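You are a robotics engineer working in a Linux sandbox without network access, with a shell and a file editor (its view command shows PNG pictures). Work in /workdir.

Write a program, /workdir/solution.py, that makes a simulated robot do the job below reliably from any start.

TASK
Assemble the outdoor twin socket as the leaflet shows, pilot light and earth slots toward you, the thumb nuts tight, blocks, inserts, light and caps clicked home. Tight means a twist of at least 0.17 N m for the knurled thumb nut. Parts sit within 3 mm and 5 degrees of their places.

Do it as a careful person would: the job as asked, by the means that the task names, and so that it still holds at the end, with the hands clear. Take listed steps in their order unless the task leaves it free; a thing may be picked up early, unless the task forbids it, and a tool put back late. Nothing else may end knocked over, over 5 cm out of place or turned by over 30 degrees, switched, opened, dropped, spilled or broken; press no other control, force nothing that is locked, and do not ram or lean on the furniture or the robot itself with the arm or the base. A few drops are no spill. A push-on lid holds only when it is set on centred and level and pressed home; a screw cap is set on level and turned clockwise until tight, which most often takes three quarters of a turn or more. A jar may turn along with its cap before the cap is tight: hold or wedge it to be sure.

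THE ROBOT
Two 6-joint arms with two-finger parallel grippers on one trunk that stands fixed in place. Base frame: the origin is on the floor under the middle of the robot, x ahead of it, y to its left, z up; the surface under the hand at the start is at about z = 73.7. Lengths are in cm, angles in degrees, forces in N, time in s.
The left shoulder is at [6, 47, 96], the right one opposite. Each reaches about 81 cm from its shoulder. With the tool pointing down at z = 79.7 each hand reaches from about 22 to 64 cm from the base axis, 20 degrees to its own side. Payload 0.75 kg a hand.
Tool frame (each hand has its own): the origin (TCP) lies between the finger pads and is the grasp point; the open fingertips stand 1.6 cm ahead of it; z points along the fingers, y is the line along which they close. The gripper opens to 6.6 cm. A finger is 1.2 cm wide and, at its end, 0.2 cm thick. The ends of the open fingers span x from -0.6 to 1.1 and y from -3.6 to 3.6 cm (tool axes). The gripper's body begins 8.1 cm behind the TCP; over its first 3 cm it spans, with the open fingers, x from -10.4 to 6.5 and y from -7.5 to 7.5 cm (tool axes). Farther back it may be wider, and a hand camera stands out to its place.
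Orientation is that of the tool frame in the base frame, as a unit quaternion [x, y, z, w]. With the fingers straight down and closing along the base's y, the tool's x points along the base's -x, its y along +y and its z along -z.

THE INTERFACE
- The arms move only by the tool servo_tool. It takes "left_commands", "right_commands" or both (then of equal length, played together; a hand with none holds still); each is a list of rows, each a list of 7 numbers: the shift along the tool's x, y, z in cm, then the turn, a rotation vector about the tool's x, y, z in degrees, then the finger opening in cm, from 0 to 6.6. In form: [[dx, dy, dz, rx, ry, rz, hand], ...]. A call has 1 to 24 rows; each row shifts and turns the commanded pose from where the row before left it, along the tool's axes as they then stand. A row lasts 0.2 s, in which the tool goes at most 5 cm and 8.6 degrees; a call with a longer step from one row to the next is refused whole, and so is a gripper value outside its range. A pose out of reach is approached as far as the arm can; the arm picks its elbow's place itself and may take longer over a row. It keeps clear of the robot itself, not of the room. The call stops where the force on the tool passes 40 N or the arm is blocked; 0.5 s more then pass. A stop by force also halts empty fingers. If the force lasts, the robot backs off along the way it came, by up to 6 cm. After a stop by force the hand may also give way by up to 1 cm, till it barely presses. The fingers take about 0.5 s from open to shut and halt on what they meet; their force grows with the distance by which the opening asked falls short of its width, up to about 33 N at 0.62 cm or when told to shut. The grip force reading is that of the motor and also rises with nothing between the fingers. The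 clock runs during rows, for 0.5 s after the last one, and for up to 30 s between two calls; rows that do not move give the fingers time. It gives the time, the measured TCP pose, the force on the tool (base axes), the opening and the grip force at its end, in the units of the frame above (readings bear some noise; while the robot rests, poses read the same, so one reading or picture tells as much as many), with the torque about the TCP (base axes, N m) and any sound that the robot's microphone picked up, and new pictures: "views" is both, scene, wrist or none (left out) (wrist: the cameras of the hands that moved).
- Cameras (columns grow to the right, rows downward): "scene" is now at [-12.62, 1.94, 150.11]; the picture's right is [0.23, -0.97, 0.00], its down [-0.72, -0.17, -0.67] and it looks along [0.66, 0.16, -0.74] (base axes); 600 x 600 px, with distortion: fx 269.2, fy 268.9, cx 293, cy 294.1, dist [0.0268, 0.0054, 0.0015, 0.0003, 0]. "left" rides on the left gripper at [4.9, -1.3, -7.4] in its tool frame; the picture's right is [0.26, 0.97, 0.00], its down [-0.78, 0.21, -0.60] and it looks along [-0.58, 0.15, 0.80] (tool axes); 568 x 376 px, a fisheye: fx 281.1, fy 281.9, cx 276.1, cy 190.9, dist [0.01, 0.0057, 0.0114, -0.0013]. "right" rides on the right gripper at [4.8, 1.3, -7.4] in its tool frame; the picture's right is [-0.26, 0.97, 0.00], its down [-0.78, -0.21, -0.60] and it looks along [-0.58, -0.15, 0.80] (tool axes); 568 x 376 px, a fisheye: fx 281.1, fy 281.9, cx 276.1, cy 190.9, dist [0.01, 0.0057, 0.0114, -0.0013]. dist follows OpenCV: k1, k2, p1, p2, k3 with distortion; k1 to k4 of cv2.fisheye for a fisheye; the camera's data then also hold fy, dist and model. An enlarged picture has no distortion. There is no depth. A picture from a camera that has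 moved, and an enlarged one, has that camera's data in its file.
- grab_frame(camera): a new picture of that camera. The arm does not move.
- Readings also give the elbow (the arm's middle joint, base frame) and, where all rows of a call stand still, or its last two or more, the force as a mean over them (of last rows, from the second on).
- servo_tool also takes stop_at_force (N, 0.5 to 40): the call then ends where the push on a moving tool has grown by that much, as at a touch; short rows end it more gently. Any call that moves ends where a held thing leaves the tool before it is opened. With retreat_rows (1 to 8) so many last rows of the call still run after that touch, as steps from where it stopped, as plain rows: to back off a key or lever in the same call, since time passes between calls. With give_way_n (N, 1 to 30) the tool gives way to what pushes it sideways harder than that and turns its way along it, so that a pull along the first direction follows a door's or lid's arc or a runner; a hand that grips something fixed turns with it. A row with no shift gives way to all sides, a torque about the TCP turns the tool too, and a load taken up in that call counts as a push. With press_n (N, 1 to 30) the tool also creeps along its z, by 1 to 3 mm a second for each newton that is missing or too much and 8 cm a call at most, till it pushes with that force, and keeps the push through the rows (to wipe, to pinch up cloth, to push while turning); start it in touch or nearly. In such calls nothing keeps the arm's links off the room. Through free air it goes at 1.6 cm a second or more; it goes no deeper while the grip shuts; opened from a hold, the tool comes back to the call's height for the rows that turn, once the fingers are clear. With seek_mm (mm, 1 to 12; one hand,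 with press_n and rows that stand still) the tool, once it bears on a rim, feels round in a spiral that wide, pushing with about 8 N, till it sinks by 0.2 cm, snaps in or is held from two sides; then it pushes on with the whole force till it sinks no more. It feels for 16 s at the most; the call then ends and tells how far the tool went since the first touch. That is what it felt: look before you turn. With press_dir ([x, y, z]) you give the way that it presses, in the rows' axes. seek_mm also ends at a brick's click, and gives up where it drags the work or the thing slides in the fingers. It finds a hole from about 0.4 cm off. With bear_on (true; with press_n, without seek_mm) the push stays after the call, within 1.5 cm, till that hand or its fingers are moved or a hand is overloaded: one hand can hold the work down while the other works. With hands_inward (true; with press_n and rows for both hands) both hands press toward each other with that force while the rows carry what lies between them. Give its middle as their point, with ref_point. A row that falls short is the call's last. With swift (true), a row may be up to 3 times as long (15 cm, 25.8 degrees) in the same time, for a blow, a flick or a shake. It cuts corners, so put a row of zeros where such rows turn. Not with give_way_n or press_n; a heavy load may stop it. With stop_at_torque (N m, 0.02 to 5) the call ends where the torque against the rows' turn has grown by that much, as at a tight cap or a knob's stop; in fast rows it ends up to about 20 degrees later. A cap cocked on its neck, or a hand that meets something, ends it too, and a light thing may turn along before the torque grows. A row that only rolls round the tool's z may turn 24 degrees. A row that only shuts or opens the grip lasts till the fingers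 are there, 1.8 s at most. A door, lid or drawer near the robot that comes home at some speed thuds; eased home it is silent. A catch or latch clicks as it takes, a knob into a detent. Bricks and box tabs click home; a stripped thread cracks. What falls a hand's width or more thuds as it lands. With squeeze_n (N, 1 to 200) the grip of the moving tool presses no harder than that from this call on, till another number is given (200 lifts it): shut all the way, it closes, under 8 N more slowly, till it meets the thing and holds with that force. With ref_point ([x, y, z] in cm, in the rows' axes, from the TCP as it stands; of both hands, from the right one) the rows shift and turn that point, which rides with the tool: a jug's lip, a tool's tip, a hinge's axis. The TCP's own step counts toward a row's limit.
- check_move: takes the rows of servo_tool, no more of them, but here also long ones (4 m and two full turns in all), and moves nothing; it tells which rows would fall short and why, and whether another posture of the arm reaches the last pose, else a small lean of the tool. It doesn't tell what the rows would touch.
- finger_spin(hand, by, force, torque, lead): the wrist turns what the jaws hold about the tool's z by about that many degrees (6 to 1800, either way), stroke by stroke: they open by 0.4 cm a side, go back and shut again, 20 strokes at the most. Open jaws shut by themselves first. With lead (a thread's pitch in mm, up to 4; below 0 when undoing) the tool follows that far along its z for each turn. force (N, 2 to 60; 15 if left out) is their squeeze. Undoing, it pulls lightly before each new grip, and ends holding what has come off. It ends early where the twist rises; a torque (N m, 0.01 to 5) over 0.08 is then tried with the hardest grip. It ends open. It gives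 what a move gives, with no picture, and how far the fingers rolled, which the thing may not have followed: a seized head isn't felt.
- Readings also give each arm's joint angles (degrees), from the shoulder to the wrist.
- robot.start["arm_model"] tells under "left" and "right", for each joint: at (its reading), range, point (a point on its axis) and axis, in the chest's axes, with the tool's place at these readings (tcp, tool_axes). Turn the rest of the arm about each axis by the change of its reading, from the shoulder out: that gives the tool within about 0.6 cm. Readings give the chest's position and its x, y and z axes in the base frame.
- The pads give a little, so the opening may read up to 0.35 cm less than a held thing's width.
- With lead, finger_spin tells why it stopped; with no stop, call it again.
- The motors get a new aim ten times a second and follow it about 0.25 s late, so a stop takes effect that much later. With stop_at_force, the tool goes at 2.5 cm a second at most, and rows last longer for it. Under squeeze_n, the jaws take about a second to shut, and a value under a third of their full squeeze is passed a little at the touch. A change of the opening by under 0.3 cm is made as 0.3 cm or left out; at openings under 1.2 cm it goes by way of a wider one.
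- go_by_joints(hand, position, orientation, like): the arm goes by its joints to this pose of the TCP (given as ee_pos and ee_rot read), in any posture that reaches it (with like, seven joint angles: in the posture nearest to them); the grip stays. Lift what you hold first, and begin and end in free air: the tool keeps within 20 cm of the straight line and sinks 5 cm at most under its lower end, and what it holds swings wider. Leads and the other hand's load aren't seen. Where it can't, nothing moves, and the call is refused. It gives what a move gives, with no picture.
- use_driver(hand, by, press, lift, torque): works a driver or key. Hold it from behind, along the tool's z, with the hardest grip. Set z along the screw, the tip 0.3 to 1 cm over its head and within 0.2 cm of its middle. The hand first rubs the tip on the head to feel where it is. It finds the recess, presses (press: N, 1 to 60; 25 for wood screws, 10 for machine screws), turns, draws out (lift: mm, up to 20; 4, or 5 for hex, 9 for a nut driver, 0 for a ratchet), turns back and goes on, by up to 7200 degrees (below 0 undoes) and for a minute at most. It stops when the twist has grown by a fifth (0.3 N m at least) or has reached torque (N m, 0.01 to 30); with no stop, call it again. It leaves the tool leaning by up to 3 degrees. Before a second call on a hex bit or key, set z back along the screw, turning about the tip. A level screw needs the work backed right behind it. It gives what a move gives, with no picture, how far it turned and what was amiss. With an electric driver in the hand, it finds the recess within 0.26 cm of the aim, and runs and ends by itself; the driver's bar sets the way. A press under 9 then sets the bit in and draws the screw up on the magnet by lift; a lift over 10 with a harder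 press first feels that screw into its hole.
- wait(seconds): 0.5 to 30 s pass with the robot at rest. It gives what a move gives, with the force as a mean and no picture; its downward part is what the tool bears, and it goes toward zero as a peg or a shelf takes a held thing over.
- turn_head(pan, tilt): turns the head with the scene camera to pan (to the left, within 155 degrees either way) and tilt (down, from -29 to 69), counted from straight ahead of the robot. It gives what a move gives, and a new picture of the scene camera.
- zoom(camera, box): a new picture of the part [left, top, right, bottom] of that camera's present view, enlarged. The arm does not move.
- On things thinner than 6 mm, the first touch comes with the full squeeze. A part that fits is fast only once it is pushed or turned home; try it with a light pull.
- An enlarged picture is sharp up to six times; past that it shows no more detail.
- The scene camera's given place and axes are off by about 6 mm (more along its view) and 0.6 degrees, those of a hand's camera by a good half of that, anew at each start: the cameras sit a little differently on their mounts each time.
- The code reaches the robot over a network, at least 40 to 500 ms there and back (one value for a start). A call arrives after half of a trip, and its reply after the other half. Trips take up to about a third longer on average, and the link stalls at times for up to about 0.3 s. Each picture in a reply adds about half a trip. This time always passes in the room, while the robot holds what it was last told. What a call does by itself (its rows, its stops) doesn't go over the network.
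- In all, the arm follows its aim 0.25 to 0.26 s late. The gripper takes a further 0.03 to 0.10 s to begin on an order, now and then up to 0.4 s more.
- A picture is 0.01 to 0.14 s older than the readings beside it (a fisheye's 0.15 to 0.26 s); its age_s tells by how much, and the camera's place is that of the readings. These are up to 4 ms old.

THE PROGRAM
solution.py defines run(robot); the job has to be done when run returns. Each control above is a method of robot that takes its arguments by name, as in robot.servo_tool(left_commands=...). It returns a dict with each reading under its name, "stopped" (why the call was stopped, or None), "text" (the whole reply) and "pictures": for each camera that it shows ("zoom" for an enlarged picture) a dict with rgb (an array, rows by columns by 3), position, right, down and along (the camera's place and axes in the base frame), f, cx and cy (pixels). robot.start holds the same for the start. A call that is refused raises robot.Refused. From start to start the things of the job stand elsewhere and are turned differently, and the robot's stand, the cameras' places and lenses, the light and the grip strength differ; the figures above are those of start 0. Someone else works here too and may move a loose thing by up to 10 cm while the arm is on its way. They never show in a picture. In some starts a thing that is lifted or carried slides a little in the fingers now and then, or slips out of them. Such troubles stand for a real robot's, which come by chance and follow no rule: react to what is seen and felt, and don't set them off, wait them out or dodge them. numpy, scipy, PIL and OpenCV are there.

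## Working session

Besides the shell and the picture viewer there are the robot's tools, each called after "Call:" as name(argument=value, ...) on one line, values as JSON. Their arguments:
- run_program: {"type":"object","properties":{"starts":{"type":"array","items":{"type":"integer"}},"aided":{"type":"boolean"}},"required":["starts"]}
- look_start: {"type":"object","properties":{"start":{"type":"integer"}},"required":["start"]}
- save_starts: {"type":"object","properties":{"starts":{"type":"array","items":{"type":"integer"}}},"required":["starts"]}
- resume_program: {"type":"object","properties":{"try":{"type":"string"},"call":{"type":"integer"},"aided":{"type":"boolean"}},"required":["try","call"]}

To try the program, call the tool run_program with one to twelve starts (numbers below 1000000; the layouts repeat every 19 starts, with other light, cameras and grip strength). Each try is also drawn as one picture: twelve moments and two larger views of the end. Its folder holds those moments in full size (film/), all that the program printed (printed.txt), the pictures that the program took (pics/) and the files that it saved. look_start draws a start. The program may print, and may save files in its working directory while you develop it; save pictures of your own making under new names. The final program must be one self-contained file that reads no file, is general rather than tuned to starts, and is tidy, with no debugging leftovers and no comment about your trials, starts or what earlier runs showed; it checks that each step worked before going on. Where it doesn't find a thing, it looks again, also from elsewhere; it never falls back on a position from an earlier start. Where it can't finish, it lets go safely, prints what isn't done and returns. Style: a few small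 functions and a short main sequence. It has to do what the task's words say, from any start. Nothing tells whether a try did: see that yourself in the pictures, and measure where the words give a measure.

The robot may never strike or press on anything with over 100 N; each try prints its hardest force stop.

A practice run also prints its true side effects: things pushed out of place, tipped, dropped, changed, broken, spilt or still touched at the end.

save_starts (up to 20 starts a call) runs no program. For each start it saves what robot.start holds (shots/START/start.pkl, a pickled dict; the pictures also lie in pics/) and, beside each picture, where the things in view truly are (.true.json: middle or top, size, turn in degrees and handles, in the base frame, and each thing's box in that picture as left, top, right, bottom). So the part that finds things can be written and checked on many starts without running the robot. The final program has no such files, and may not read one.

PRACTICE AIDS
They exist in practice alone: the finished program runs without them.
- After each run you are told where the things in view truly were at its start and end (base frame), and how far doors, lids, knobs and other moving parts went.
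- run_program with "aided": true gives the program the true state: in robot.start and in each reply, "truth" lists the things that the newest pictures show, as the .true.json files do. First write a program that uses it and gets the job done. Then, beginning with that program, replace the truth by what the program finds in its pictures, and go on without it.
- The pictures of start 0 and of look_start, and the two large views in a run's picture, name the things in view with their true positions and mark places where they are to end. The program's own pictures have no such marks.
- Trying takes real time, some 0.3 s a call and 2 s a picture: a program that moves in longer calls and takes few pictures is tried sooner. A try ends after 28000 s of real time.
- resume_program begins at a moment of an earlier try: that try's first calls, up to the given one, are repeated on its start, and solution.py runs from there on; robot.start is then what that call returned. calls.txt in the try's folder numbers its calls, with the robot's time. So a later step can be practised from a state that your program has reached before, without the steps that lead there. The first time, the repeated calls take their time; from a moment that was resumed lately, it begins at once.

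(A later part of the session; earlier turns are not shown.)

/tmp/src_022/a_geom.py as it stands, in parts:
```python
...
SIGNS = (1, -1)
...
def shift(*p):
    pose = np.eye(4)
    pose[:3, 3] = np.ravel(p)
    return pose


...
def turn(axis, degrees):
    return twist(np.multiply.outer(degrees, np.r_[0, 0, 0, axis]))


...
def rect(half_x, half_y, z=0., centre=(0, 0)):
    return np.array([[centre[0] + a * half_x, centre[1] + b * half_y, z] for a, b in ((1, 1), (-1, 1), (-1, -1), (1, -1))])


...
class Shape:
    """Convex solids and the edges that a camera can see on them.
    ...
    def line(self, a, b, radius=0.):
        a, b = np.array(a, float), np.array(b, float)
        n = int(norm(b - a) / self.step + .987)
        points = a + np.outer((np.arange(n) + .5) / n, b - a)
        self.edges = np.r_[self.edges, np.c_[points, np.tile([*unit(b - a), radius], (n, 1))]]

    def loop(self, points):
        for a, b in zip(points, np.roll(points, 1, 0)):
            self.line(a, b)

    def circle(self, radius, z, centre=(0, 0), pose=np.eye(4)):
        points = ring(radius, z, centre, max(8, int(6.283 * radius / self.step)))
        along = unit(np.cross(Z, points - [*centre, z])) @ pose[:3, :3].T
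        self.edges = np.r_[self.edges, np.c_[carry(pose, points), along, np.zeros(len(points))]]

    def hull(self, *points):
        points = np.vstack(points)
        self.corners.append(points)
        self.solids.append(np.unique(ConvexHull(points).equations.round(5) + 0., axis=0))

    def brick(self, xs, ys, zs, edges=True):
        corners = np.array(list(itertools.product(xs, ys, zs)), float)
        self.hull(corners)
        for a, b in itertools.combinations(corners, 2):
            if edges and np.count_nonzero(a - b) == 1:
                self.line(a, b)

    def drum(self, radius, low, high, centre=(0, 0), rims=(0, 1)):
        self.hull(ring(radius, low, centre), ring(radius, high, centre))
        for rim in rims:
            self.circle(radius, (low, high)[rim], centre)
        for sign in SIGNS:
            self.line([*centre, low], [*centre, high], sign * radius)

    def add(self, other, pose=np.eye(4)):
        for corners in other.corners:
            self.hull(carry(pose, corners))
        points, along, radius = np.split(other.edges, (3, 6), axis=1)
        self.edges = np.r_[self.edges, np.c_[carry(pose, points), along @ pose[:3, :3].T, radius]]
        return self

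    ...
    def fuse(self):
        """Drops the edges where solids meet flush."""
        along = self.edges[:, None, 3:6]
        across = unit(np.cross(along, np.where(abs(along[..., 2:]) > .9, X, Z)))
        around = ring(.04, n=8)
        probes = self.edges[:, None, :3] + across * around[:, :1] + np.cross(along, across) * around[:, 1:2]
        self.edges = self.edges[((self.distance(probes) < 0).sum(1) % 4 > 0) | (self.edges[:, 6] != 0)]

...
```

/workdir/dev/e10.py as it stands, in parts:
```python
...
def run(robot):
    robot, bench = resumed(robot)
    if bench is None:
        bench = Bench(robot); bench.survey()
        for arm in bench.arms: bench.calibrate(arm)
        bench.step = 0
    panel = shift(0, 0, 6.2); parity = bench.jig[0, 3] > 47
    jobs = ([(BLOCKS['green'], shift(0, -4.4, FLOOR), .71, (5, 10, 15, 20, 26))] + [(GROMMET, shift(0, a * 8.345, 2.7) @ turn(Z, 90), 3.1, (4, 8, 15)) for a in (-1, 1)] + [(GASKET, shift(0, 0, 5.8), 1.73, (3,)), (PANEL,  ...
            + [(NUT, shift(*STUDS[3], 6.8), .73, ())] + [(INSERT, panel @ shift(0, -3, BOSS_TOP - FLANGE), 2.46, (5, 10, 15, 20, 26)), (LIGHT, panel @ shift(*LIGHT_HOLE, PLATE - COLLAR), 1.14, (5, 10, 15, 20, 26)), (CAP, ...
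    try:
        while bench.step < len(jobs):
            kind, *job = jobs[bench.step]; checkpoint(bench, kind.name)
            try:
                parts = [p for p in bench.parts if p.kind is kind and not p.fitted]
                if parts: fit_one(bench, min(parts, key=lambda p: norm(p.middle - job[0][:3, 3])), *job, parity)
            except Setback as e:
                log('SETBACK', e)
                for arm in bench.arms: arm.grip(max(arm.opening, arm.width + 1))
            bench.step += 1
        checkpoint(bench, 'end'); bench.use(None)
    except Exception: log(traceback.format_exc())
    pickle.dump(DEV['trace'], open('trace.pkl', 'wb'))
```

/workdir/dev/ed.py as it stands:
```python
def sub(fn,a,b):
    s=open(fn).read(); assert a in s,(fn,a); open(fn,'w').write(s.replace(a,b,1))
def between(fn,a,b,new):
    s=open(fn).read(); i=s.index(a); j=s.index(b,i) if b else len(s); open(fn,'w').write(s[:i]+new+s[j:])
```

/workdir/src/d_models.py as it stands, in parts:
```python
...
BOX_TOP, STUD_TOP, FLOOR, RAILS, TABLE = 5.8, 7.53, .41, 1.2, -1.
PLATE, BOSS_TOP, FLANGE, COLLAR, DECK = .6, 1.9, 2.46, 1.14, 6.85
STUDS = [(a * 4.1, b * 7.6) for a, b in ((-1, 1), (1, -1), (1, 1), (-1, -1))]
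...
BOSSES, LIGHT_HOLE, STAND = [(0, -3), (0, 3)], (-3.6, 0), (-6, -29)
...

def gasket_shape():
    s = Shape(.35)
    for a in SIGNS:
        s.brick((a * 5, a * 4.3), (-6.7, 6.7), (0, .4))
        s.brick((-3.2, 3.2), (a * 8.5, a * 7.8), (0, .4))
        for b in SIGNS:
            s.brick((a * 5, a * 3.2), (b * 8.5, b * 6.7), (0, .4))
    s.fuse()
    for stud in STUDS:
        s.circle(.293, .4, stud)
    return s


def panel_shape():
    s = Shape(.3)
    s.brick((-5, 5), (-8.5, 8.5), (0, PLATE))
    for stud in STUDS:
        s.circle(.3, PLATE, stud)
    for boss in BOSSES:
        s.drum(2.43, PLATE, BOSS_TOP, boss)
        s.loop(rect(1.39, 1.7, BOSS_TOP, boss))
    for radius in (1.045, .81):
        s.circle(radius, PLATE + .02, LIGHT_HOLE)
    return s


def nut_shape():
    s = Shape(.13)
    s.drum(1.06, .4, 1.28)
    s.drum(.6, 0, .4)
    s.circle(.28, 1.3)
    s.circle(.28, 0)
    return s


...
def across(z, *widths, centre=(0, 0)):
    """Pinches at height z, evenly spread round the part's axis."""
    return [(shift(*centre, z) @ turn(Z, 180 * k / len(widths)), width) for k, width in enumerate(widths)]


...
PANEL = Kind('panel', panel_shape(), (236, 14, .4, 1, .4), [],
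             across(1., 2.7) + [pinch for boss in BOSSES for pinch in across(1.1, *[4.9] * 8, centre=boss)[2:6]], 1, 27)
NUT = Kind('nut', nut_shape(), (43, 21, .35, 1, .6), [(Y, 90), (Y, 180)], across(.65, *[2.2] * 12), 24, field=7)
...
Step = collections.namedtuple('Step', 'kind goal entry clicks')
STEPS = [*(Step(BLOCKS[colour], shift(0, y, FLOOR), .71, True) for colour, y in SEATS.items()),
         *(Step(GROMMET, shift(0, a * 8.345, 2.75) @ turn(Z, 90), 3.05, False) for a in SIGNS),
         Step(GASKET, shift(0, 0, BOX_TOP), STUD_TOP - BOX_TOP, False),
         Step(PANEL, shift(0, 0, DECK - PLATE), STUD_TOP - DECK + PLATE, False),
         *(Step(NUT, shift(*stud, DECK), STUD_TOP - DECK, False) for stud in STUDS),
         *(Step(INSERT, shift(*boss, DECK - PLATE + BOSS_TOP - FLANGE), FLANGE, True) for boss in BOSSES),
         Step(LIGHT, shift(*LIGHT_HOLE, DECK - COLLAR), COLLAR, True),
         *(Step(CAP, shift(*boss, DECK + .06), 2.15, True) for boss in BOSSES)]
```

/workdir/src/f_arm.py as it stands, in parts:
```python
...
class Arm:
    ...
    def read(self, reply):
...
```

```bash
cd /workdir; cat src/j_nut.py src/k_main.py; cat dev/hooks.py dev/e14.py
```

```text
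# ---------------------------------------------------------------- the thumb nuts

TIGHT = .22      # N m: the twist that is asked for, and the wrist's own friction


def swing(arm, tools, pace, torque):
    """Carries the hand through these poses; tells whether the twist against it grew by that torque."""
    try:
        arm.play(arm.lead(arm.joints_at(tools)), pace, stop_at_torque=torque)
    except Setback as why:
        if 'torque' not in str(why):
            raise
        return True
    return False


def start_nut(hold, goal, entry):
    """Sets a nut on its stud and gives it the first turn."""
    arm, mouth = hold.arm, goal @ shift(entry * Z)
    hold.carry_over(shift(2 * Z) @ mouth)
    for k in range(24):
        if k % 4 == 0:
            hold.hover(mouth)
        dip = .6 * np.eye(6)[1]
        arm.move(hold.aim(mouth) + np.outer((-.4, .3, 1), dip), .5, TRUST * (FRICTION < .2))
        log('   peck', hold.miss(mouth), arm.force)  # DEV
        hold.check(at_box=True)
        off = untwist(inv(mouth) @ hold.part.pose)
        log('   seen', off, tlog('nut'))  # DEV
        if norm(off[:2]) < .13 and off[2] < 0:
            break
        arm.move([hold.aim(mouth) - dip], .5)
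    else:
        raise Setback('it does not go on')
    length = stroke_lengths(arm, goal @ HEADINGS @ hold.grasp, hold.costs_at(goal @ HEADINGS))[0]
    arc = turn(Z, -np.arange(0, 15 * length + 1, 10))
    swing(arm, shift((off[2] - .3) * Z) @ mouth @ arc @ hold.grasp, .9, .2)
    log('first stroke', len(arc) * 10, untwist(inv(goal) @ arm.pose @ inv(hold.grasp)), arm.force, arm.torque)  # DEV


def longest_stroke(bench, part, goal):
    """The arm that can circle farthest round a nut, and its tool poses in clockwise order."""
    relief, grasps = bench.relief(part), NUT.grasps[:len(NUT.grasps) // 12]
    tools = (goal @ HEADINGS)[:, None] @ grasps
    costs = np.array([hold_costs(arm, relief, tools, np.array([3.])) for arm in bench.arms])
    lengths = np.array([stroke_lengths(arm, tools, cost) for arm, cost in zip(bench.arms, costs)])
    best = which, first, index = np.unravel_index((lengths - costs / 2).argmax(), costs.shape)
    if lengths[best] < 2:
        raise Setback('the fingers do not get at it')
    return bench.arms[which], goal @ turn(Z, 15 * (first - np.arange(lengths[best] + 1))) @ grasps[index]


def wring(arm, tools):
    """Turns a seated nut on in small steps until the fingers slip; gives the greatest twist that was felt."""
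    twists = []
    for tool in tools:
        arm.play(arm.lead([arm.joints_at(tool)]), .5)
        twists.append(arm.torque[2])
    log('  wring', np.array(twists), arm.width)  # DEV
    return max(twists)


def tighten(bench, part, step):
    """Turns a nut stroke by stroke, with the hand circling round the stud, until it is tight."""
    arm, arc = longest_stroke(bench, part, step.goal)
    log('arc', arm.side, len(arc) * 15 - 15, 'tilt', angle(arc[0][:3, 2], -Z), arm.joints_at(arc[[0, -1]]).round().ravel())  # DEV
    bench.use(arm)
    arm.opening, seated = 4., False
    travel(arm, bench.relief(), arm.joints_at(above(arc[0], 2.5)))
    for _ in range(4 + 200 // (len(arc) - 1)):
        off = bench.inspect(arm, part, step)
        log('  truth', tlog('nut'))  # DEV
        if off is None:
            raise Setback('it is not on its stud')
        tools = above(arc, max(off[2], 0))
        settle(arm, tools[0], TIP, (.3, .3, .25))
        arm.grip(0)
        tight = seated and wring(arm, tools[1:6]) > TIGHT and off[2] < .3
        seated = not seated and (swing(arm, above(tools[1:], -.05), 1.3, .13) or arm.torque[2] > .17)
        log('  stroke', seated, tight, untwist(inv(step.goal) @ arm.pose @ inv(tools[0]) @ step.goal), arm.force, arm.torque, arm.width)  # DEV
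        back = above(tools[norm(tools - arm.pose, axis=(1, 2)).argmin()::-1], .8)
        arm.grip(4.)
        if tight:
            return arm.slide(above(back[0], 2.5))
        arm.move(arm.joints_at(np.r_[back, tools[:1]]), 1.3)
    raise Setback('it does not get tight')


# ---------------------------------------------------------------- the job

def fetch(bench, part, goals):
    """Takes a part so that it can go to one of the goals; gives the hold and that goal."""
    for _ in range(5):
        bench.confirm(part)
        plan = plan_moves(bench.arms, bench.relief(part), part, goals)
        reach_for(bench, part, plan)
        hold = Hold(bench, part, plan)
        best = np.argmin(plan.costs + hold.costs_at(plan.poses).clip(0, 12) / 2)
        log('place', best, len(goals), plan.costs[best], untwist(plan.poses[best]), hold.arm.joints_at(plan.poses[best] @ hold.grasp).round())  # DEV
        if best < len(goals):
            return hold, goals[best]
        hold.put_down(plan.poses[best])
    raise Setback('no grasp takes it to its place')


def set_aside(bench, part):
    """Moves a part to a near place where one arm gets at it well, off the patch that both arms share."""
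    far = reaches(bench.arms)
    penalties = (far - 59).clip(0) / 2 + norm(PLACES - part.middle, axis=1) / 8 + 2 * (far.max(0) < 62)
    goals = free_poses(bench.relief(), part.kind, HEADINGS @ part.kind.stops[0], [*penalties] * 2)
    if not len(goals):
        raise Setback('there is no room for it')
    hold, pose = fetch(bench, part, goals)
    hold.put_down(pose)


def take_cost(bench, part, steps_done=(), without=()):
    things = bench.things(part, *without) + [(step.kind.shape, step.goal) for step in steps_done]
    return takes(bench.arms, Relief(things), part)[0].min()


def make_room(bench, part):
    """Sets aside a neighbour if the hands hardly get at a part for it."""
    near = [other for other in bench.loose() if other.kind.radius < 5 and norm(other.middle - part.middle) < 9]
    if take_cost(bench, part) > take_cost(bench, part, without=near) + 7:
        easiest = min(near, key=lambda other: take_cost(bench, other) + norm(other.middle - part.middle))
        log('make room', easiest.kind.name, easiest.middle)  # DEV
        if easiest is not part:
            set_aside(bench, easiest)


def get_rid_of(bench, hold):
    """Puts down what is still in the fingers; tells whether it is known where the part is."""
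    part, arm = hold.part, hold.arm
    if hold.has_it():
        with contextlib.suppress(*TROUBLE):
            arm.slide(shift(3 * Z) @ arm.pose)
        poses = np.r_[[hold.origin], stops_for(bench.arms, bench.relief(part), part.kind)]
        with contextlib.suppress(*TROUBLE):
            hold.put_down(poses[hold.costs_at(poses).argmin()])
            return True
    with contextlib.suppress(*TROUBLE):
        hold.let_go()
    return False


def recover(bench):
    """After a setback: frees and lifts the hands, and finds what they have lost."""
    hold, bench.hold = bench.hold, None
    lost = hold and not get_rid_of(bench, hold)
    for arm in bench.arms:
        with contextlib.suppress(*TROUBLE):
            if not arm.resting:
                arm.grip(max(arm.opening, arm.width + PLAY * (arm.opening == 0)))
                arm.slide(above(arm.pose, 3))
    with contextlib.suppress(*TROUBLE):
        if lost:
            bench.lose(hold.part)


def clear_the_back(bench):
    """Brings forward the parts that are hard to get at, or will be as the socket grows."""
    for _ in range(8):
        threatened = {}
        for part in bench.loose():
            if norm(part.middle) < 20 and part.middle[0] > 0:
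                last = max(k for k, step in enumerate(STEPS) if step.kind is part.kind)
                if take_cost(bench, part, STEPS[:last]) > 5:
                    threatened[part] = take_cost(bench, part)
        log('threatened', [(p.kind.name, p.middle, round(c, 1)) for p, c in threatened.items()])  # DEV
        if np.isinf(min(threatened.values(), default=np.inf)):
            return
        try:
            set_aside(bench, min(threatened, key=threatened.get))
        except Setback:
            log('SETBACK', traceback.format_exc().split(':')[-1].strip())  # DEV
            recover(bench)


def push_home(bench, part, most):
    """Presses on the top of a seated part with the fingertips; gives the arm and whether the part clicked."""
    kind, relief = part.kind, bench.relief()
    spots = carry(part.pose, kind.height * Z[None] if kind.radius < 5 else rect(4.65, 5.6, .4))
    poses = turn(Z, np.arange(0, 360, 20))[:, None, None] @ turn(Y, np.arange(0, 46, 5))[:, None] @ HEADINGS[::2]
    tools = shift(spots[spots[:, 2].argmax()] + .9 * Z) @ poses.reshape(-1, 4, 4) @ DOWN @ shift(-TIP)
    costs = np.array([hold_costs(arm, relief, tools, np.array([.6 - PLAY])) for arm in bench.arms])
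    which, best = np.unravel_index(costs.argmin(), costs.shape)
    arm, tool = bench.arms[which], tools[best]
    if np.isinf(costs.min()):
        raise Setback('the fingers do not get at it')
    bench.use(arm)
    arm.opening = .6
    travel(arm, relief, arm.joints_at(above(tool, 2)))
    bench.sight_box(arm, arm.look(part.middle, 8))
    settle(arm, tool, TIP, (.15, .15, .3))
    arm.slide(above(tool, -.9), .1, trust=0)
    clicked = press(arm, bench.box, TIP, most)
    arm.slide(above(tool, 3))
    arm.grip(OPEN)
    return arm, clicked


def bring(bench, part, step):
    """Takes a loose part to its seat and presses it in; gives the arm and whether the part clicked."""
    make_room(bench, part)
    hold, goal = fetch(bench, part, step.goal @ part.kind.twins)
    arm, clicks = hold.arm, hold.arm.clicks
    if part.kind is NUT:
        start_nut(hold, goal, step.entry)
    else:
        hold.insert(goal, step.entry)
        press(arm, bench.box, inv(hold.grasp)[:3, 3] if step.clicks else TIP, 29 if step.clicks else 10)
    part.clicked = arm.clicks > clicks
    hold.let_go()
    return arm


def finish(bench, arm, part, step):
    """Makes sure that a seated part is home: tight, clicked or level."""
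    for _ in range(4):
        off = bench.inspect(arm, part, step)
        if off is None:
            raise Setback('it is not in its seat')
        if part.kind is NUT:
            return tighten(bench, part, step)
        if part.clicked if step.clicks else off[2] < .25 and norm(off[3:5]) < 4:
            return
        arm, clicked = push_home(bench, part, 34 if step.clicks else 14)
        part.clicked |= clicked
    raise Setback('it does not go home')


def carry_out(bench, listed):
    """Does one step of the leaflet, from where an earlier attempt has left the part."""
    step = listed._replace(goal=bench.box @ listed.goal)
    part, arm = bench.nearest(step.kind, step.goal), None
    if norm(part.middle - middle_of(step.kind, step.goal)) < step.entry + 1:
        for looker, _ in itertools.islice(bench.close_ups(part.middle, 13 + step.kind.radius, 8), 1):
            arm = None if bench.inspect(looker, part, step) is None else looker
    finish(bench, arm or bring(bench, part, step), part, step)
    part.pose, part.fitted = step.goal, True


def prepare(bench):
    """Finds all parts, calibrates the arms and makes sure that the parts stay within reach."""
    bench.survey()
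    for arm in bench.arms:
        bench.calibrate(arm)
    bench.search(KIT, EVERYWHERE[1:])
    clear_the_back(bench)


def persist(bench, action, *details):
    """Does something, trying anew after setbacks; tells whether it is done."""
    for arm in bench.arms:
        arm.tried.clear()
    for _ in range(10):
        try:
            action(bench, *details)
            return True
        except TROUBLE as why:
            log('SETBACK', why, '' if isinstance(why, Setback) else traceback.format_exc())  # DEV
            trouble = why
            recover(bench)
    print(f'Giving up: {trouble}.')
    return False


def run(robot):
    bench = Bench(robot)
    ready = persist(bench, Bench.find_jig) and persist(bench, prepare)
    left = list(itertools.dropwhile(lambda step: ready and persist(bench, carry_out, step), STEPS))
    persist(bench, Bench.use, None)
    print('Not done: ' + ', '.join(step.kind.name for step in left) if left else 'The socket is assembled.')


# ================================================================ development only
import pickle, time, copy, traceback
np.set_printoptions(precision=2, suppress=True, linewidth=220)
class Counted:
    def __init__(s, robot): s.r, s.n, s.t, s.start, s.Refused = robot, 0, 0., robot.start, robot.Refused
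    def __getattr__(s, name):
        def call(**k):
            s.n += 1
            r = getattr(s.r, name)(**k); s.t = r.get('time', s.t)
            if r.get('truth'): DEV['truth'] = r['truth']['things'] if isinstance(r['truth'], dict) else r['truth']
            extra = [l for l in r['text'].split('\n') if l.strip() and not l.strip().startswith(('time', 'left_', 'right_', 'chest', 'head pan', 'left joints', 'right joints', 'stops so far'))]
            if extra and name not in ('zoom', 'turn_head'): log('  >>', ' | '.join(extra)[:300])
            return r
        return call
DEV = dict(robot=None, snaps=0, file=None)
def log(*a):
    r = DEV['robot']
    if DEV['file'] is None: DEV['file'] = open('log.txt', 'w') if r else __import__('sys').stdout
    print('[%d %.0f]' % (r.n, r.t) if r else '', *['%.2f' % x if isinstance(x, float) else x for x in a], file=DEV['file'], flush=True)
def tlog(name):
    tr = DEV.get('truth') or []
    for t in tr:
        if 'panel' in t['name']: DEV['panel'] = t
    p = DEV.get('panel')
    if not p: return ''
    P = shift(*p['centre'][:2], p['foot_top_z'][0] + .6) @ turn(Z, p['yaw'] % 180 - 90)
    rel = [(carry(inv(P), [t['centre']])[0].round(2), t['yaw'], t['tilt']) for t in tr if name in t['name']]
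    return 'T %s P %s %s %s' % (' '.join('%s %s %s' % r for r in rel if r[0][2] > -2), p['centre'], p['yaw'], p['tilt'])
def snap(name, view, items, *text):
    DEV['snaps'] += 1; n = '%03d_%s' % (DEV['snaps'], name); log('   #' + n, *text); os.makedirs('snaps', exist_ok=True)
    im = (255 * (view.rgb[..., ::-1] / 255.) ** .7).astype('u1').copy()
    for k, (s, p) in enumerate(items):
        for u in view.project(carry(p, view.visible(s, p)[0])):
            cv2.circle(im, tuple(int(x) for x in u * 16), 13, [(0, 255, 0), (255, 0, 255), (0, 255, 255)][k % 3], -1, cv2.LINE_AA, 4)
    cv2.imwrite('snaps/%s.jpg' % n, im, [cv2.IMWRITE_JPEG_QUALITY, 88])
    with open('snaps/%s.pkl' % n, 'wb') as f:
        Saver(f).dump(dict(jpg=cv2.imencode('.jpg', view.rgb[..., ::-1], [cv2.IMWRITE_JPEG_QUALITY, 97, cv2.IMWRITE_JPEG_SAMPLING_FACTOR, cv2.IMWRITE_JPEG_SAMPLING_FACTOR_444])[1], f=view.f, cx=view.centre[0] + .5, cy=view.centre[1] + .5, pose=view.pose, covers=view.covers, items=items, explained=np.packbits(view.explained)))
def _named():
    kinds = [*BLOCKS.values(), GROMMET, GASKET, PANEL, NUT, INSERT, LIGHT, CAP]
    return {**{k.name: k for k in kinds}, **{k.name + '.shape': k.shape for k in kinds}, 'robot': DEV['robot'],
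            **{k: globals()[k] for k in 'BODY BOX JIG BACK LEAFLET Shape Arm Bench Part View Fit Hold'.split()}}
class Saver(pickle.Pickler):
    def persistent_id(s, o):
        if not hasattr(s, 'ids'): s.ids = {id(v): k for k, v in _named().items() if v is not None}
        return s.ids.get(id(o))
class Loader(pickle.Unpickler):
    def persistent_load(s, k): return _named()[k]
def checkpoint(bench, name):
    r = DEV['robot']; log('CHECKPOINT', name, 'cpu %.0f' % time.process_time()); os.makedirs('state', exist_ok=True)
    lens = {c: {**p, 'rgb': np.zeros(p['rgb'].shape[:2] + (0,))} for c, p in r.start['pictures'].items()}
    with open('state/%d.pkl' % r.n, 'wb') as f: Saver(f).dump((bench, lens, r.n, r.t))
def resumed(robot):
    """The state saved at the moment that this try resumes, if any."""
    DEV['robot'] = robot = Counted(robot)
    if robot.start['time'] < 1: return robot, None
    import glob
    best = None
    for fn in sorted(glob.glob('/workdir/runs/*/state/*.pkl'), reverse=True)[:600]:
        try: bench, lens, n, t = Loader(open(fn, 'rb')).load()
        except Exception: continue
        d = abs(t - robot.start['time']) / 30 + sum(norm(np.array(a.reply[a.side + '_joint angles']) - robot.start[a.side + '_joint angles']) for a in bench.arms)
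        if best is None or d < best[0]: best = d, fn, bench, lens, n
    robot.start = {**robot.start, 'pictures': best[3]}; robot.n = best[4]; log('RESUMED', best[:2])
    return robot, best[2]
def loadsnap(fn):
    d = Loader(open(fn, 'rb')).load(); d['rgb'] = cv2.imdecode(d['jpg'], 1)[..., ::-1].copy(); v = View(d, d['pose'], d['covers'])
    v.explained = np.unpackbits(d['explained']).reshape(v.explained.shape); return v, d['items']
def run(robot):
    robot, bench = resumed(robot)
    try:
        if bench is None: bench = Bench(robot); assert persist(bench, Bench.find_jig) and persist(bench, prepare); bench.step = 0
        while bench.step < STOP:
            checkpoint(bench, '%d %s' % (bench.step, STEPS[bench.step].kind.name))
            ok = persist(bench, carry_out, STEPS[bench.step]); log('STEP', bench.step, ok)
            if not ok: break
            bench.step += 1
        bench.use(None)
    except Exception: log(traceback.format_exc())
```

```bash
cd /workdir; cat dev/ed.py dev/env.py; ls dev; ls runs | tail -30
```

```text
def sub(fn,a,b):
    s=open(fn).read(); assert a in s,(fn,a); open(fn,'w').write(s.replace(a,b,1))
def between(fn,a,b,new):
    s=open(fn).read(); i=s.index(a); j=s.index(b,i) if b else len(s); open(fn,'w').write(s[:i]+new+s[j:])
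import glob
for _f in sorted(glob.glob('/workdir/src/*.py'))+['/workdir/dev/hooks.py','/workdir/dev/tools.py']:
    exec(compile(open(_f).read(),_f,'exec'))
boxfits.pkl
build.sh
e1.py
e10.py
e11.py
e12.py
e13.py
e14.py
e2.py
e3.py
e4.py
e5.py
e6.py
e7.py
e8.py
e9.py
ed.py
env.py
fitparts.py
hooks.py
layouts_raw.pkl
lg.sh
lib0.py
mont.py
t_23.py
t_assy.py
t_assy2.py
t_col.py
t_drift.py
t_far.py
t_held.py
t_mc.py
t_plan.py
t_replay.py
t_resurvey.py
t_survey.py
tools.py
015_start1
015_start12
015_start6
016_start1
016_start12
016_start3
016_start6
017_start6
019_start6
020_start6
021_start19
021_start40
021_start42
021_start46
021_start51
021_start54
022_start22
022_start23
022_start27
022_start31
022_start32
022_start33
022_start35
022_start37
023_start20
023_start24
023_start25
023_start41
023_start61
023_start70
```

```bash
cd /workdir; cat dev/t_assy2.py; echo ------; cat dev/t_drift.py; echo ------; cat dev/t_replay.py; echo -----; cat dev/t_resurvey.py; echo ----; cat dev/t_plan.py; cat dev/lg.sh
```

```text
exec(open('/workdir/dev/t_assy.py').read().split('def make')[0])
def make(gz,gy,pt,b,bt,br,hx,hy,ix,iy,iz,r1,r2,r3,lx,bz,by):
    s=Shape(.45).add(BOX)
    for a in SIGNS: s.brick((-1.6,1.6),(a*7.8,a*gy),(gz,gz+3.08))
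    s.brick((-4.99,4.99),(-8.48,8.48),(5.8,6.3),False); px,py,pz=5,8.49,6.31
    s.hull(rect(px,py,pz),rect(px,py,pt-b),rect(px-b,py-b,pt)); s.loop(rect(px,py,pt-b)); s.loop(rect(px-b,py-b,pt)); s.loop(rect(px,py,pz))
    s.step=.3
    for stud in STUDS: s.circle(.3,pt,stud)
    for boss in ((0,by),(0,-by)):
        s.drum(br,pt,bt,boss); s.loop(rect(hx,hy,bt,boss))
    for radius in (r1,r2,r3): s.circle(radius,pt+.02,(lx,0))
    return s
par=fit_dims(make,dict(gz=2.67,gy=8.885,pt=7.1,b=.16,bt=8.3,br=2.4,hx=1.45,hy=1.75,ix=1.4,iy=1.6,iz=.2,r1=1.045,r2=.81,r3=.62,lx=-3.6,bz=7.8,by=3.),obs,fixed=('b','ix','iy','iz','bz'),iters=7,reach0=7)
sel=[o for o in obs if (o[0].pose[2,2]<-.8) and o[0].shows(np.array([[0,3*np.sign(o[0].pose[1,3]),8.3]]))[0]][:6]
ims=[]
for v,T in sel:
    ims.append(ortho(v,T@shift(0,3*np.sign(v.pose[1,3]),par['bt']),(-2.8,2.8),(-2.8,2.8),ppc=90,grid=.7)[:500,:500])
sheet(ims,3,name=f'/tmp/m{sys.argv[1]}.png')
------
exec(open('/workdir/dev/env.py').read())
import warnings; warnings.simplefilter('ignore'); np.set_printoptions(precision=2)
for run in sys.argv[1:]:
    fs=sorted(glob.glob(f'runs/{run}/state/*.pkl'),key=lambda f:int(f.split('/')[-1][:-4])); print(run)
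    B=[Loader(open(f,'rb')).load()[0] for f in fs]
    for i in (0,1):
        for b in B:
            if b.step in (0,5,7,8,9,10,11,15):
                a=b.arms[i]; print('  ',a.side[0],b.step,untwist(inv(a.base)),a.offsets,untwist(inv(a.given_mount)@a.mount)[3:])
------
# replays the head pictures of a run through Bench.__init__/survey
exec(open('/workdir/dev/env.py').read())
def pic(run,n):
    d=json.load(open(f'{run}/pics/{n:03d}_zoom.json')); d['rgb']=cv2.imread(f'{run}/pics/{n:03d}_zoom.png')[...,::-1].copy(); return d
def replay(run):
    b=Loader(open(sorted(glob.glob(run+'/state/*.pkl'),key=lambda f:int(f.split('/')[-1][:-4]))[0],'rb')).load()[0]
    b.parts=b.parts[:2]; b.refuted=[]; b.box=np.eye(4)
    views=[b.explained(View(p,inv(b.jig)@picture_pose(p))) for p in (pic(run,n) for n in range(13,21) if os.path.exists(f'{run}/pics/{n:03d}_zoom.png'))]
    return b,views
if __name__=='__main__':
    b,views=replay('runs/022_start27')
    at=np.array([-9.3,-12.2,0]); v=min(views,key=lambda v: abs(v.project([at]) / v.size - .5).max())
    R=sorted(rough_matches(v,INSERT,at,4),key=lambda m:-m[0]); print([(round(s,2),middle_of(INSERT,p)) for s,p in R[:4]])
    F=spot(INSERT,[(v,at,4)],2,3)
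    for f in F: print(f.score,f.match,f.count,middle_of(INSERT,f.pose),angle(f.pose[:3,2],Z))
    u=v.project([at+3.38*Z])[0].astype(int); print(cv2.cvtColor(v.tone,cv2.COLOR_RGB2HSV)[u[1]-15:u[1]+45:5,u[0]+12])
    sheet([draw(v,[(INSERT.shape,f.pose) for f in F[:1]],gamma=1),np.repeat(v.likeness(INSERT.colour)[...,None],3,2).astype('u1')*255],2)
-----
exec(open('/workdir/dev/t_replay.py').read().split("if __name__")[0])
L=[]
def log(*a): L.append(a)
for run in sys.argv[1:]:
    b0=Loader(open(sorted(glob.glob(run+'/state/*.pkl'),key=lambda f:int(f.split('/')[-1][:-4]))[0],'rb')).load()[0]
    import re
    old=[(m[1],np.array(m[2].split(),float)) for m in re.finditer(r'\[19 \d+\] found ([a-z ]+) \[([^\]]*)\]',open(run+'/log.txt').read())]+[(p.kind.name,p.middle) for p in b0.parts[:2]]
    b,views=replay(run); b.parts=[]
    for v in views: v.covers=[]; v.explained*=0; b.explained(v)
    L.clear(); t0=time.time()
    b.collect(views,[(x, y, 0) for x in (-14, 0, 14) for y in range(-41, 40, 14)], 7.5)
    new=[(a[1],a[2],a[3]) for a in L]
    print(run[5:],len(views),'%.0fs'%(time.time()-t0),[(n,m.round(1),t) for n,m,t in new if n in('panel','gasket') or float(t.split()[-1])<.27 or not any(n==k and norm(m-c)<1 for k,c in old)],'MISSED',[(k,c) for k,c in old if not any(n==k and norm(m-c)<1 for n,m,_ in new)],flush=True)
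----
exec(open('/workdir/dev/env.py').read())
def log(*a):
    global line
    if a[0]=='make room': line+='N[%s]'%a[1]
seed=int(sys.argv[1])
class Hold(Hold):
    def __init__(s,b,part,plan):
        global line,total
        k=part.kind; s.bench,s.arm,s.part,s.width,s.grasp=b,plan.arm,part,k.widths[plan.index],k.grasps[plan.index]
        s.at=part.middle[:2].round(); take=takes(b.arms,b.relief(part),part)[0][b.arms.index(s.arm),plan.index]; line+=s.arm.side[0]; total+=1
        if take>5.5: line+='(take %.0f t%d)'%(take,angle(-Z,(part.pose@plan.tool)[:3,2]))
    def put_down(s,pose):
        global line
        c=s.costs_at(pose[None])[0]; s.part.pose=pose
        if line.count(':')==1: line+='%s%s>%s'%(s.part.kind.name[:3],s.at,pose[:2,3].round())
        if c>5.5 and s.part.kind is not NUT: line+='(put %.0f t%d)'%(c,angle(-Z,(pose@s.grasp)[:3,2]))
reach_for=lambda *a:0
Bench.confirm=lambda s,p:0
def recover(b):
    global line; line+='!'
for st in map(int,sys.argv[2:]):
    b=layout(st,np.random.default_rng(seed*100+st) if seed else None); line='clear:'; total=0; t0=time.time()
    clear_the_back(b)
    for step in STEPS:
        k=step.kind; part=b.nearest(k,step.goal); line+=' '+k.name[:2]+':'
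        try:
            make_room(b,part)
            h,g=fetch(b,part,step.goal@k.twins); h.put_down(g)
        except Setback: line+='NOWAY%s'%part.middle.round()
        part.pose,part.fitted=step.goal,True
    print(st,total,'%.0fs'%(time.time()-t0),line,flush=True)
#!/bin/bash
# lg.sh run pattern
sed -E "s/ *>> (left|right) joints allow a turn about the tool's z of: \[[^]]*\]( \|)?//" runs/$1/log.txt | grep -vE '^\[[0-9]+ [0-9]+\] *$' | grep -E "${2:-.}" | grep -vE "${3:-^$}" | sed -E 's/ +/ /g; s/\[ /[/g; s/ \]/]/g' | cut -c1-200
```

```bash
cd /workdir; cp -r src /tmp/src_023; cat dev/tools.py; cat > /tmp/ed1.py <<'EOF'
exec(open('/workdir/dev/ed.py').read())
f='src/d_models.py'
sub(f,"PLATE, BOSS_TOP, FLANGE, COLLAR, DECK = .6, 1.9, 2.46, 1.14, 6.85","PLATE, BOSS_TOP, FLANGE, COLLAR, DECK = .8, 1.98, 2.46, 1.14, 7.1")
between(f,"def gasket_shape","def nut_shape",'''def gasket_shape():
    s = Shape(.35)
    for a in SIGNS:
        s.brick((a * 4.99, a * 4.3), (-6.7, 6.7), (0, .5))
        s.brick((-3.2, 3.2), (a * 8.48, a * 7.8), (0, .5))
        for b in SIGNS:
            s.brick((a * 4.99, a * 3.2), (b * 8.48, b * 6.7), (0, .5))
    s.fuse()
    for stud in STUDS:
        s.circle(.293, .5, stud)
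    return s


def panel_shape():
    s, rims = Shape(.3), [rect(5, 8.49), rect(5, 8.49, PLATE - .16), rect(4.84, 8.33, PLATE)]
    s.hull(*rims)
    for rim in rims:
        s.loop(rim)
    for stud in STUDS:
        s.circle(.3, PLATE, stud)
    for x, y in BOSSES:
        s.drum(2.4, PLATE, BOSS_TOP - .12, (x, y), rims=[0])
        s.circle(2.38, BOSS_TOP, (x, y))
        s.loop(rect(1.39, 1.71, BOSS_TOP, (x, y)))
        for a in SIGNS:
            s.line((-1.39, y + a * 1.6, BOSS_TOP - .12), (1.39, y + a * 1.6, BOSS_TOP - .12))
    for radius in (1.045, .82, .606):
        s.circle(radius, PLATE + .02, LIGHT_HOLE)
    return s


''')
sub(f,"across(1., 2.7) + [pinch for boss in BOSSES for pinch in across(1.1,","across(1.15, 2.7) + [pinch for boss in BOSSES for pinch in across(1.25,")
sub(f,"shift(0, a * 8.345, 2.75) @ turn(Z, 90), 3.05","shift(0, a * 8.345, 2.7) @ turn(Z, 90), 3.1")
sub(f,"Step(NUT, shift(*stud, DECK), STUD_TOP - DECK, False)","Step(NUT, shift(*stud, DECK), .68, False)")
sub(f,"shift(*boss, DECK + .06)","shift(*boss, DECK + .04)")
f='src/a_geom.py'
sub(f,"points, along, radius = np.split(other.edges, (3, 6), axis=1)","points, along, radius = np.split(other.edges[::max(int(self.step / other.step), 1)], (3, 6), axis=1)")
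EOF
python /tmp/ed1.py; ls runs/023_start61/pics | head -30; cat runs/023_start61/pics/030_zoom.json; ls runs/023_start61/snaps | wc -l; ls runs/023_start61/pics | wc -l
```

```text
import pickle,sys,time,glob
sys.path.insert(0,'/workdir/dev')
from mont import mont
np.set_printoptions(precision=3,suppress=True,linewidth=170)
def cam_pose(c):
    T=shift(c['position']); T[:3,:3]=Rotation.from_matrix(np.array([c['right'],c['down'],c['along']]).T).as_matrix(); return T
def draw(v,items,scale=1,gamma=.7,crop=None):
    im=(255*(v.rgb[...,::-1]/255.)**gamma).astype('u1'); o=np.zeros(2)
    pts=[v.project(carry(p,v.visible(s,p)[0])) for s,p in items]
    if crop:
        a=np.vstack(pts); c=(a.min(0)+a.max(0))/2; h=np.ptp(a,axis=0).max()*.58; o=c-h; scale=crop/(2*h)
        im=cv2.warpAffine(im,np.array([[scale,0,-o[0]*scale],[0,scale,-o[1]*scale]]),(crop,crop),flags=cv2.INTER_CUBIC)
    else: im=cv2.warpAffine(im,np.array([[scale,0,0],[0,scale,0.]]),tuple((v.size*scale).astype(int)),flags=cv2.INTER_CUBIC)
    for k,a in enumerate(pts):
        for u in a: cv2.circle(im,tuple(((u-o)*scale*16).astype(int)),12,[(0,255,0),(255,0,255),(0,255,255)][k%3],-1,cv2.LINE_AA,4)
    return im
def fit_dims(make,par,obs,fixed=(),iters=6,reach0=5,cov=None,sig=.3):
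    """obs: list of [view,pose]; joint fit of dims and poses"""
    names=[k for k in par if k not in fixed]; par=dict(par)
    for it in range(iters):
        reach=max(2,reach0-it); S=make(**par); Ss=[make(**{**par,k:par[k]+1e-4}) for k in names]
        H=np.eye(len(names))/sig**2; g=np.zeros(len(names)); keep=[]; res=[]
        for o in obs:
            v,T=o[:2]; P,A,m=v.visible(S,T); px,n,J=v.trace(T,P,A); eye=(inv(T)@v.pose)[:3,3]
            D=np.array([((v.project(carry(T,s.outline(eye)[0][m]))-px)*n).sum(1)/1e-4 if len(s.edges)==len(S.edges) else 0*px[:,0] for s in Ss]).T
            e,c=v.offsets(px,n,reach); w=(c**2/(c**2+2))**3/(1+(e/(reach/2))**2)**2
            Hp=inv(J.T@(J*w[:,None])+inv(doubt([1,1,1,3,3,3]) if cov is None else cov)); B=D.T@(J*w[:,None]); gp=J.T@(w*e)
            H+=D.T@(D*w[:,None])-B@Hp@B.T; g+=D.T@(w*e)-B@Hp@gp; keep.append((Hp,B,gp)); res.append(np.sqrt((w*e*e).sum()/w.sum()))
        d=np.linalg.solve(H,g)
        for o,(Hp,B,gp) in zip(obs,keep): o[1]=o[1]@twist(Hp@(gp-B.T@d))
        for k,x in zip(names,d): par[k]+=x
    sd=np.sqrt(np.diag(inv(H)))
    print('rms',np.mean(res).round(3),', '.join('%s=%.3f%s'%(k,par[k],'?' if s>.02 else '') for k,s in zip(names,sd)))
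    return par
def sheet(ims,cols,s=None,name='/tmp/m.png'):
    if s: ims=[cv2.resize(i,(s,s),interpolation=cv2.INTER_AREA) for i in ims]
    ims=list(ims)
    while len(ims)%cols: ims.append(0*ims[0])
    cv2.imwrite(name,np.vstack([np.hstack(ims[k:k+cols]) for k in range(0,len(ims),cols)]))
def ortho(v,T,xr,yr,ppc=60,gamma=.55,grid=1):
    """picture warped onto the plane z=0 of frame T"""
    xs=np.arange(xr[0],xr[1],1/ppc); ys=np.arange(yr[1],yr[0],-1/ppc); g=np.stack([*np.meshgrid(xs,ys),np.zeros((len(ys),len(xs)))],-1)
    u=v.project(carry(T,g.reshape(-1,3))).reshape(len(ys),len(xs),2).astype('f4')
    im=(255*(cv2.remap(v.rgb,u,None,cv2.INTER_CUBIC)[...,::-1]/255.)**gamma).astype('u1').copy()
    for x in np.arange(np.ceil(xr[0]/grid)*grid,xr[1],grid):
        cv2.putText(im,'%g'%x,(int((x-xr[0])*ppc)-4,12),0,.4,(0,255,255))
        for y in np.arange(np.ceil(yr[0]/grid)*grid,yr[1],grid):
            cv2.circle(im,(int(round((x-xr[0])*ppc)),int(round((yr[1]-y)*ppc))),1,(0,255,0),-1); cv2.putText(im,'%g'%y,(0,int((yr[1]-y)*ppc)+4),0,.4,(0,255,255))
    return im
def frame(o,x,y):
    T=shift(o); T[:3,:3]=np.array([x,y,np.cross(x,y)]).T; return T
def fit_all(make,par,views,sig,iters=8,reach0=8,quiet=False):
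    """make(par,i)->(shape,pose) ; par dict of floats; sig dict (missing: fixed)"""
    par=dict(par); p0={k:0 if k[0]=="v" else x for k,x in par.items()}; names=list(sig)
    for it in range(iters):
        reach=max(2,reach0-it); H=np.diag([1/sig[k]**2 for k in names]); g=H@np.array([p0[k]-par[k] for k in names]); res=[]
        for i,v in enumerate(views):
            S,T=make(par,i); P,A,m=v.visible(S,T); px,n,J=v.trace(T,P,A); D=[]
            for k in names:
                s,t=make({**par,k:par[k]+1e-4},i)
                D.append(((v.project(carry(t,s.outline((inv(t)@v.pose)[:3,3])[0][m]))-px)*n).sum(1)/1e-4 if len(s.edges)==len(S.edges) else 0*px[:,0])
            D=np.array(D).T; e,c=v.offsets(px,n,reach); w=(c**2/(c**2+2))**3/(1+(e/(reach/2))**2)**2
            H=H+D.T@(D*w[:,None]); g=g+D.T@(w*e); res.append(np.sqrt((w*e*e).sum()/w.sum()))
        d=np.linalg.solve(H,g)
        for k,x in zip(names,d): par[k]+=x
    sd=np.sqrt(np.diag(inv(H)))
    if not quiet: print('rms',np.mean(res).round(3),', '.join('%s=%.3f%s'%(k,par[k],'?' if s>.02 else '') for k,s in zip(names,sd)))
    return par
def things(r):
    tr=r['truth']; return tr['things'] if isinstance(tr,dict) else tr
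def true_jig(tr):
    pn=[t for t in tr if 'panel' in t['name']][0]; g=[t for t in tr if 'gasket' in t['name']][0]
    d=np.array(pn['centre'])-g['centre']; an=np.degrees(np.arctan2(d[1],d[0]))
    return shift(*pn['centre'][:2],pn['foot_top_z'][0]-1.2)@turn(Z,an)@shift(-5,-24,0)
def survey(st): return pickle.load(open(glob.glob(f'/workdir/runs/00[67]_start{st}/survey.pkl')[0],'rb'))
SURVEYS=[*range(14),15,17]
def is_kind(t,k): return all(w in t['name'] for w in k.name.split())
def plot(series,w=420,h=260,title='',lines=False,xl=None,yl=None):
    im=np.full((h,w,3),255,'u1'); xs=np.concatenate([np.ravel(s[0]) for s in series]); ys=np.concatenate([np.ravel(s[1]) for s in series])
    x0,x1=xl or (xs.min(),xs.max()+1e-9); y0,y1=yl or (ys.min(),ys.max()+1e-9); P=lambda x,y:np.c_[38+(np.ravel(x)-x0)/(x1-x0)*(w-46),h-18-(np.ravel(y)-y0)/(y1-y0)*(h-34)].astype(np.int32)
    def ticks(a,b):
        s=10**np.floor(np.log10((b-a)/3)); s*=next(k for k in (1,2,5,10) if (b-a)/s/k<9); return np.arange(np.ceil(a/s),b/s)*s
    for x in ticks(x0,x1): u=P(x,y0)[0]; cv2.line(im,(u[0],16),(u[0],h-18),(220,)*3); cv2.putText(im,'%g'%x,(u[0]-8,h-4),0,.35,0)
    for y in ticks(y0,y1): u=P(x0,y)[0]; cv2.line(im,(38,u[1]),(w,u[1]),(220,)*3); cv2.putText(im,'%g'%y,(1,u[1]+3),0,.35,0)
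    for k,(x,y) in enumerate(series):
        c=[(200,0,0),(0,0,220),(0,150,0),(0,140,255),(160,0,160),(0,0,0)][k%6]
        if lines: cv2.polylines(im,[P(x,y)],False,c,1,cv2.LINE_AA)
        for u in P(x,y): cv2.circle(im,tuple(u),1 if lines else 2,c,-1)
    cv2.putText(im,title,(40,12),0,.42,0); return im
import json
class Dummy:
    def __init__(s,st): s.start=pickle.load(open(f'/workdir/shots/{st}/start.pkl','rb'))
def truth(st):
    tr=[]
    for fn in sorted(glob.glob(f'/workdir/shots/{st}/pics/*.true.json'))[::-1]:
        tr+=[t for t in json.load(open(fn))['things'] if not any(u['centre']==t['centre'] for u in tr)]
    if st in SURVEYS:
        for s in survey(st): tr+=[t for t in things(s) if not any(u['name']==t['name'] and norm(np.subtract(u['centre'],t['centre']))<2.5 for u in tr)]
    return tr
def fake_bench(st):
    b=Bench.__new__(Bench); b.robot=Dummy(st); b.parts=[]; b.arms=[Arm(b.robot,s) for s in ('left','right')]; b.jig=true_jig(truth(st))
    for a in b.arms: a.base=inv(b.jig); a.joints=a.rest.copy()
    b.leaflet=twist([20,-12,TABLE,0,0,0])
    if st in SURVEYS:
        p=survey(st)[1]['pictures']['zoom']; f=View(p,picture_pose(p)).locate(BOX_ON_JIG,b.jig,doubt([1,1,1,.6,.6,1])); b.leaflet=find_leaflet(View(p,inv(f.pose)@picture_pose(p))); b.seen=f.pose
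    return b
def layout(st,rng=None):
    J,lf,P=pickle.load(open('/workdir/dev/layouts_raw.pkl','rb'))[st]
    b=Bench.__new__(Bench); b.robot=Dummy(st); b.arms=[Arm(b.robot,s) for s in ('left','right')]; b.jig=J; b.leaflet=lf; b.box=np.eye(4); b.refuted=[]; b.hold=None
    for a in b.arms: a.base=inv(J); a.joints=a.rest.copy()
    b.parts=[Part(PANEL,shift(5,24,1.2)),Part(GASKET,shift(-10,24,1.2))]
    for n,c,tilt,yaw,h,p in P:
        k=next(k for k in KIT if k.name==n)
        if p is None or (tilt==0 and p[2,2]<0) or k is LIGHT: p=laid(k,turn(Z,yaw+90*(k is not LIGHT))@turn(Y,tilt if p is None or k is not LIGHT else 90*np.sign(p[:3,2]@turn(Z,yaw)[:3,0])),np.r_[c[:2],levels(c)[0]])
        elif tilt<45 and p[2,2]<0: p=p@shift(k.middle)@turn(Y,180)@shift(-k.middle)
        if rng is not None and tilt in (0,90): m=middle_of(k,p); p=shift(m)@turn(Z,rng.uniform(0,360))@shift(-m)@p
        b.parts.append(Part(k,p))
    return b
000_left.json
000_left.png
000_right.json
000_right.png
000_scene.json
000_scene.png
004_scene.json
004_scene.png
005_zoom.json
005_zoom.png
006_zoom.json
006_zoom.png
007_zoom.json
007_zoom.png
008_zoom.json
008_zoom.png
009_zoom.json
009_zoom.png
010_zoom.json
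010_zoom.png
011_zoom.json
011_zoom.png
012_zoom.json
012_zoom.png
013_zoom.json
013_zoom.png
014_zoom.json
014_zoom.png
015_zoom.json
015_zoom.png
488
352cat: runs/023_start61/pics/030_zoom.json: No such file or directory
```

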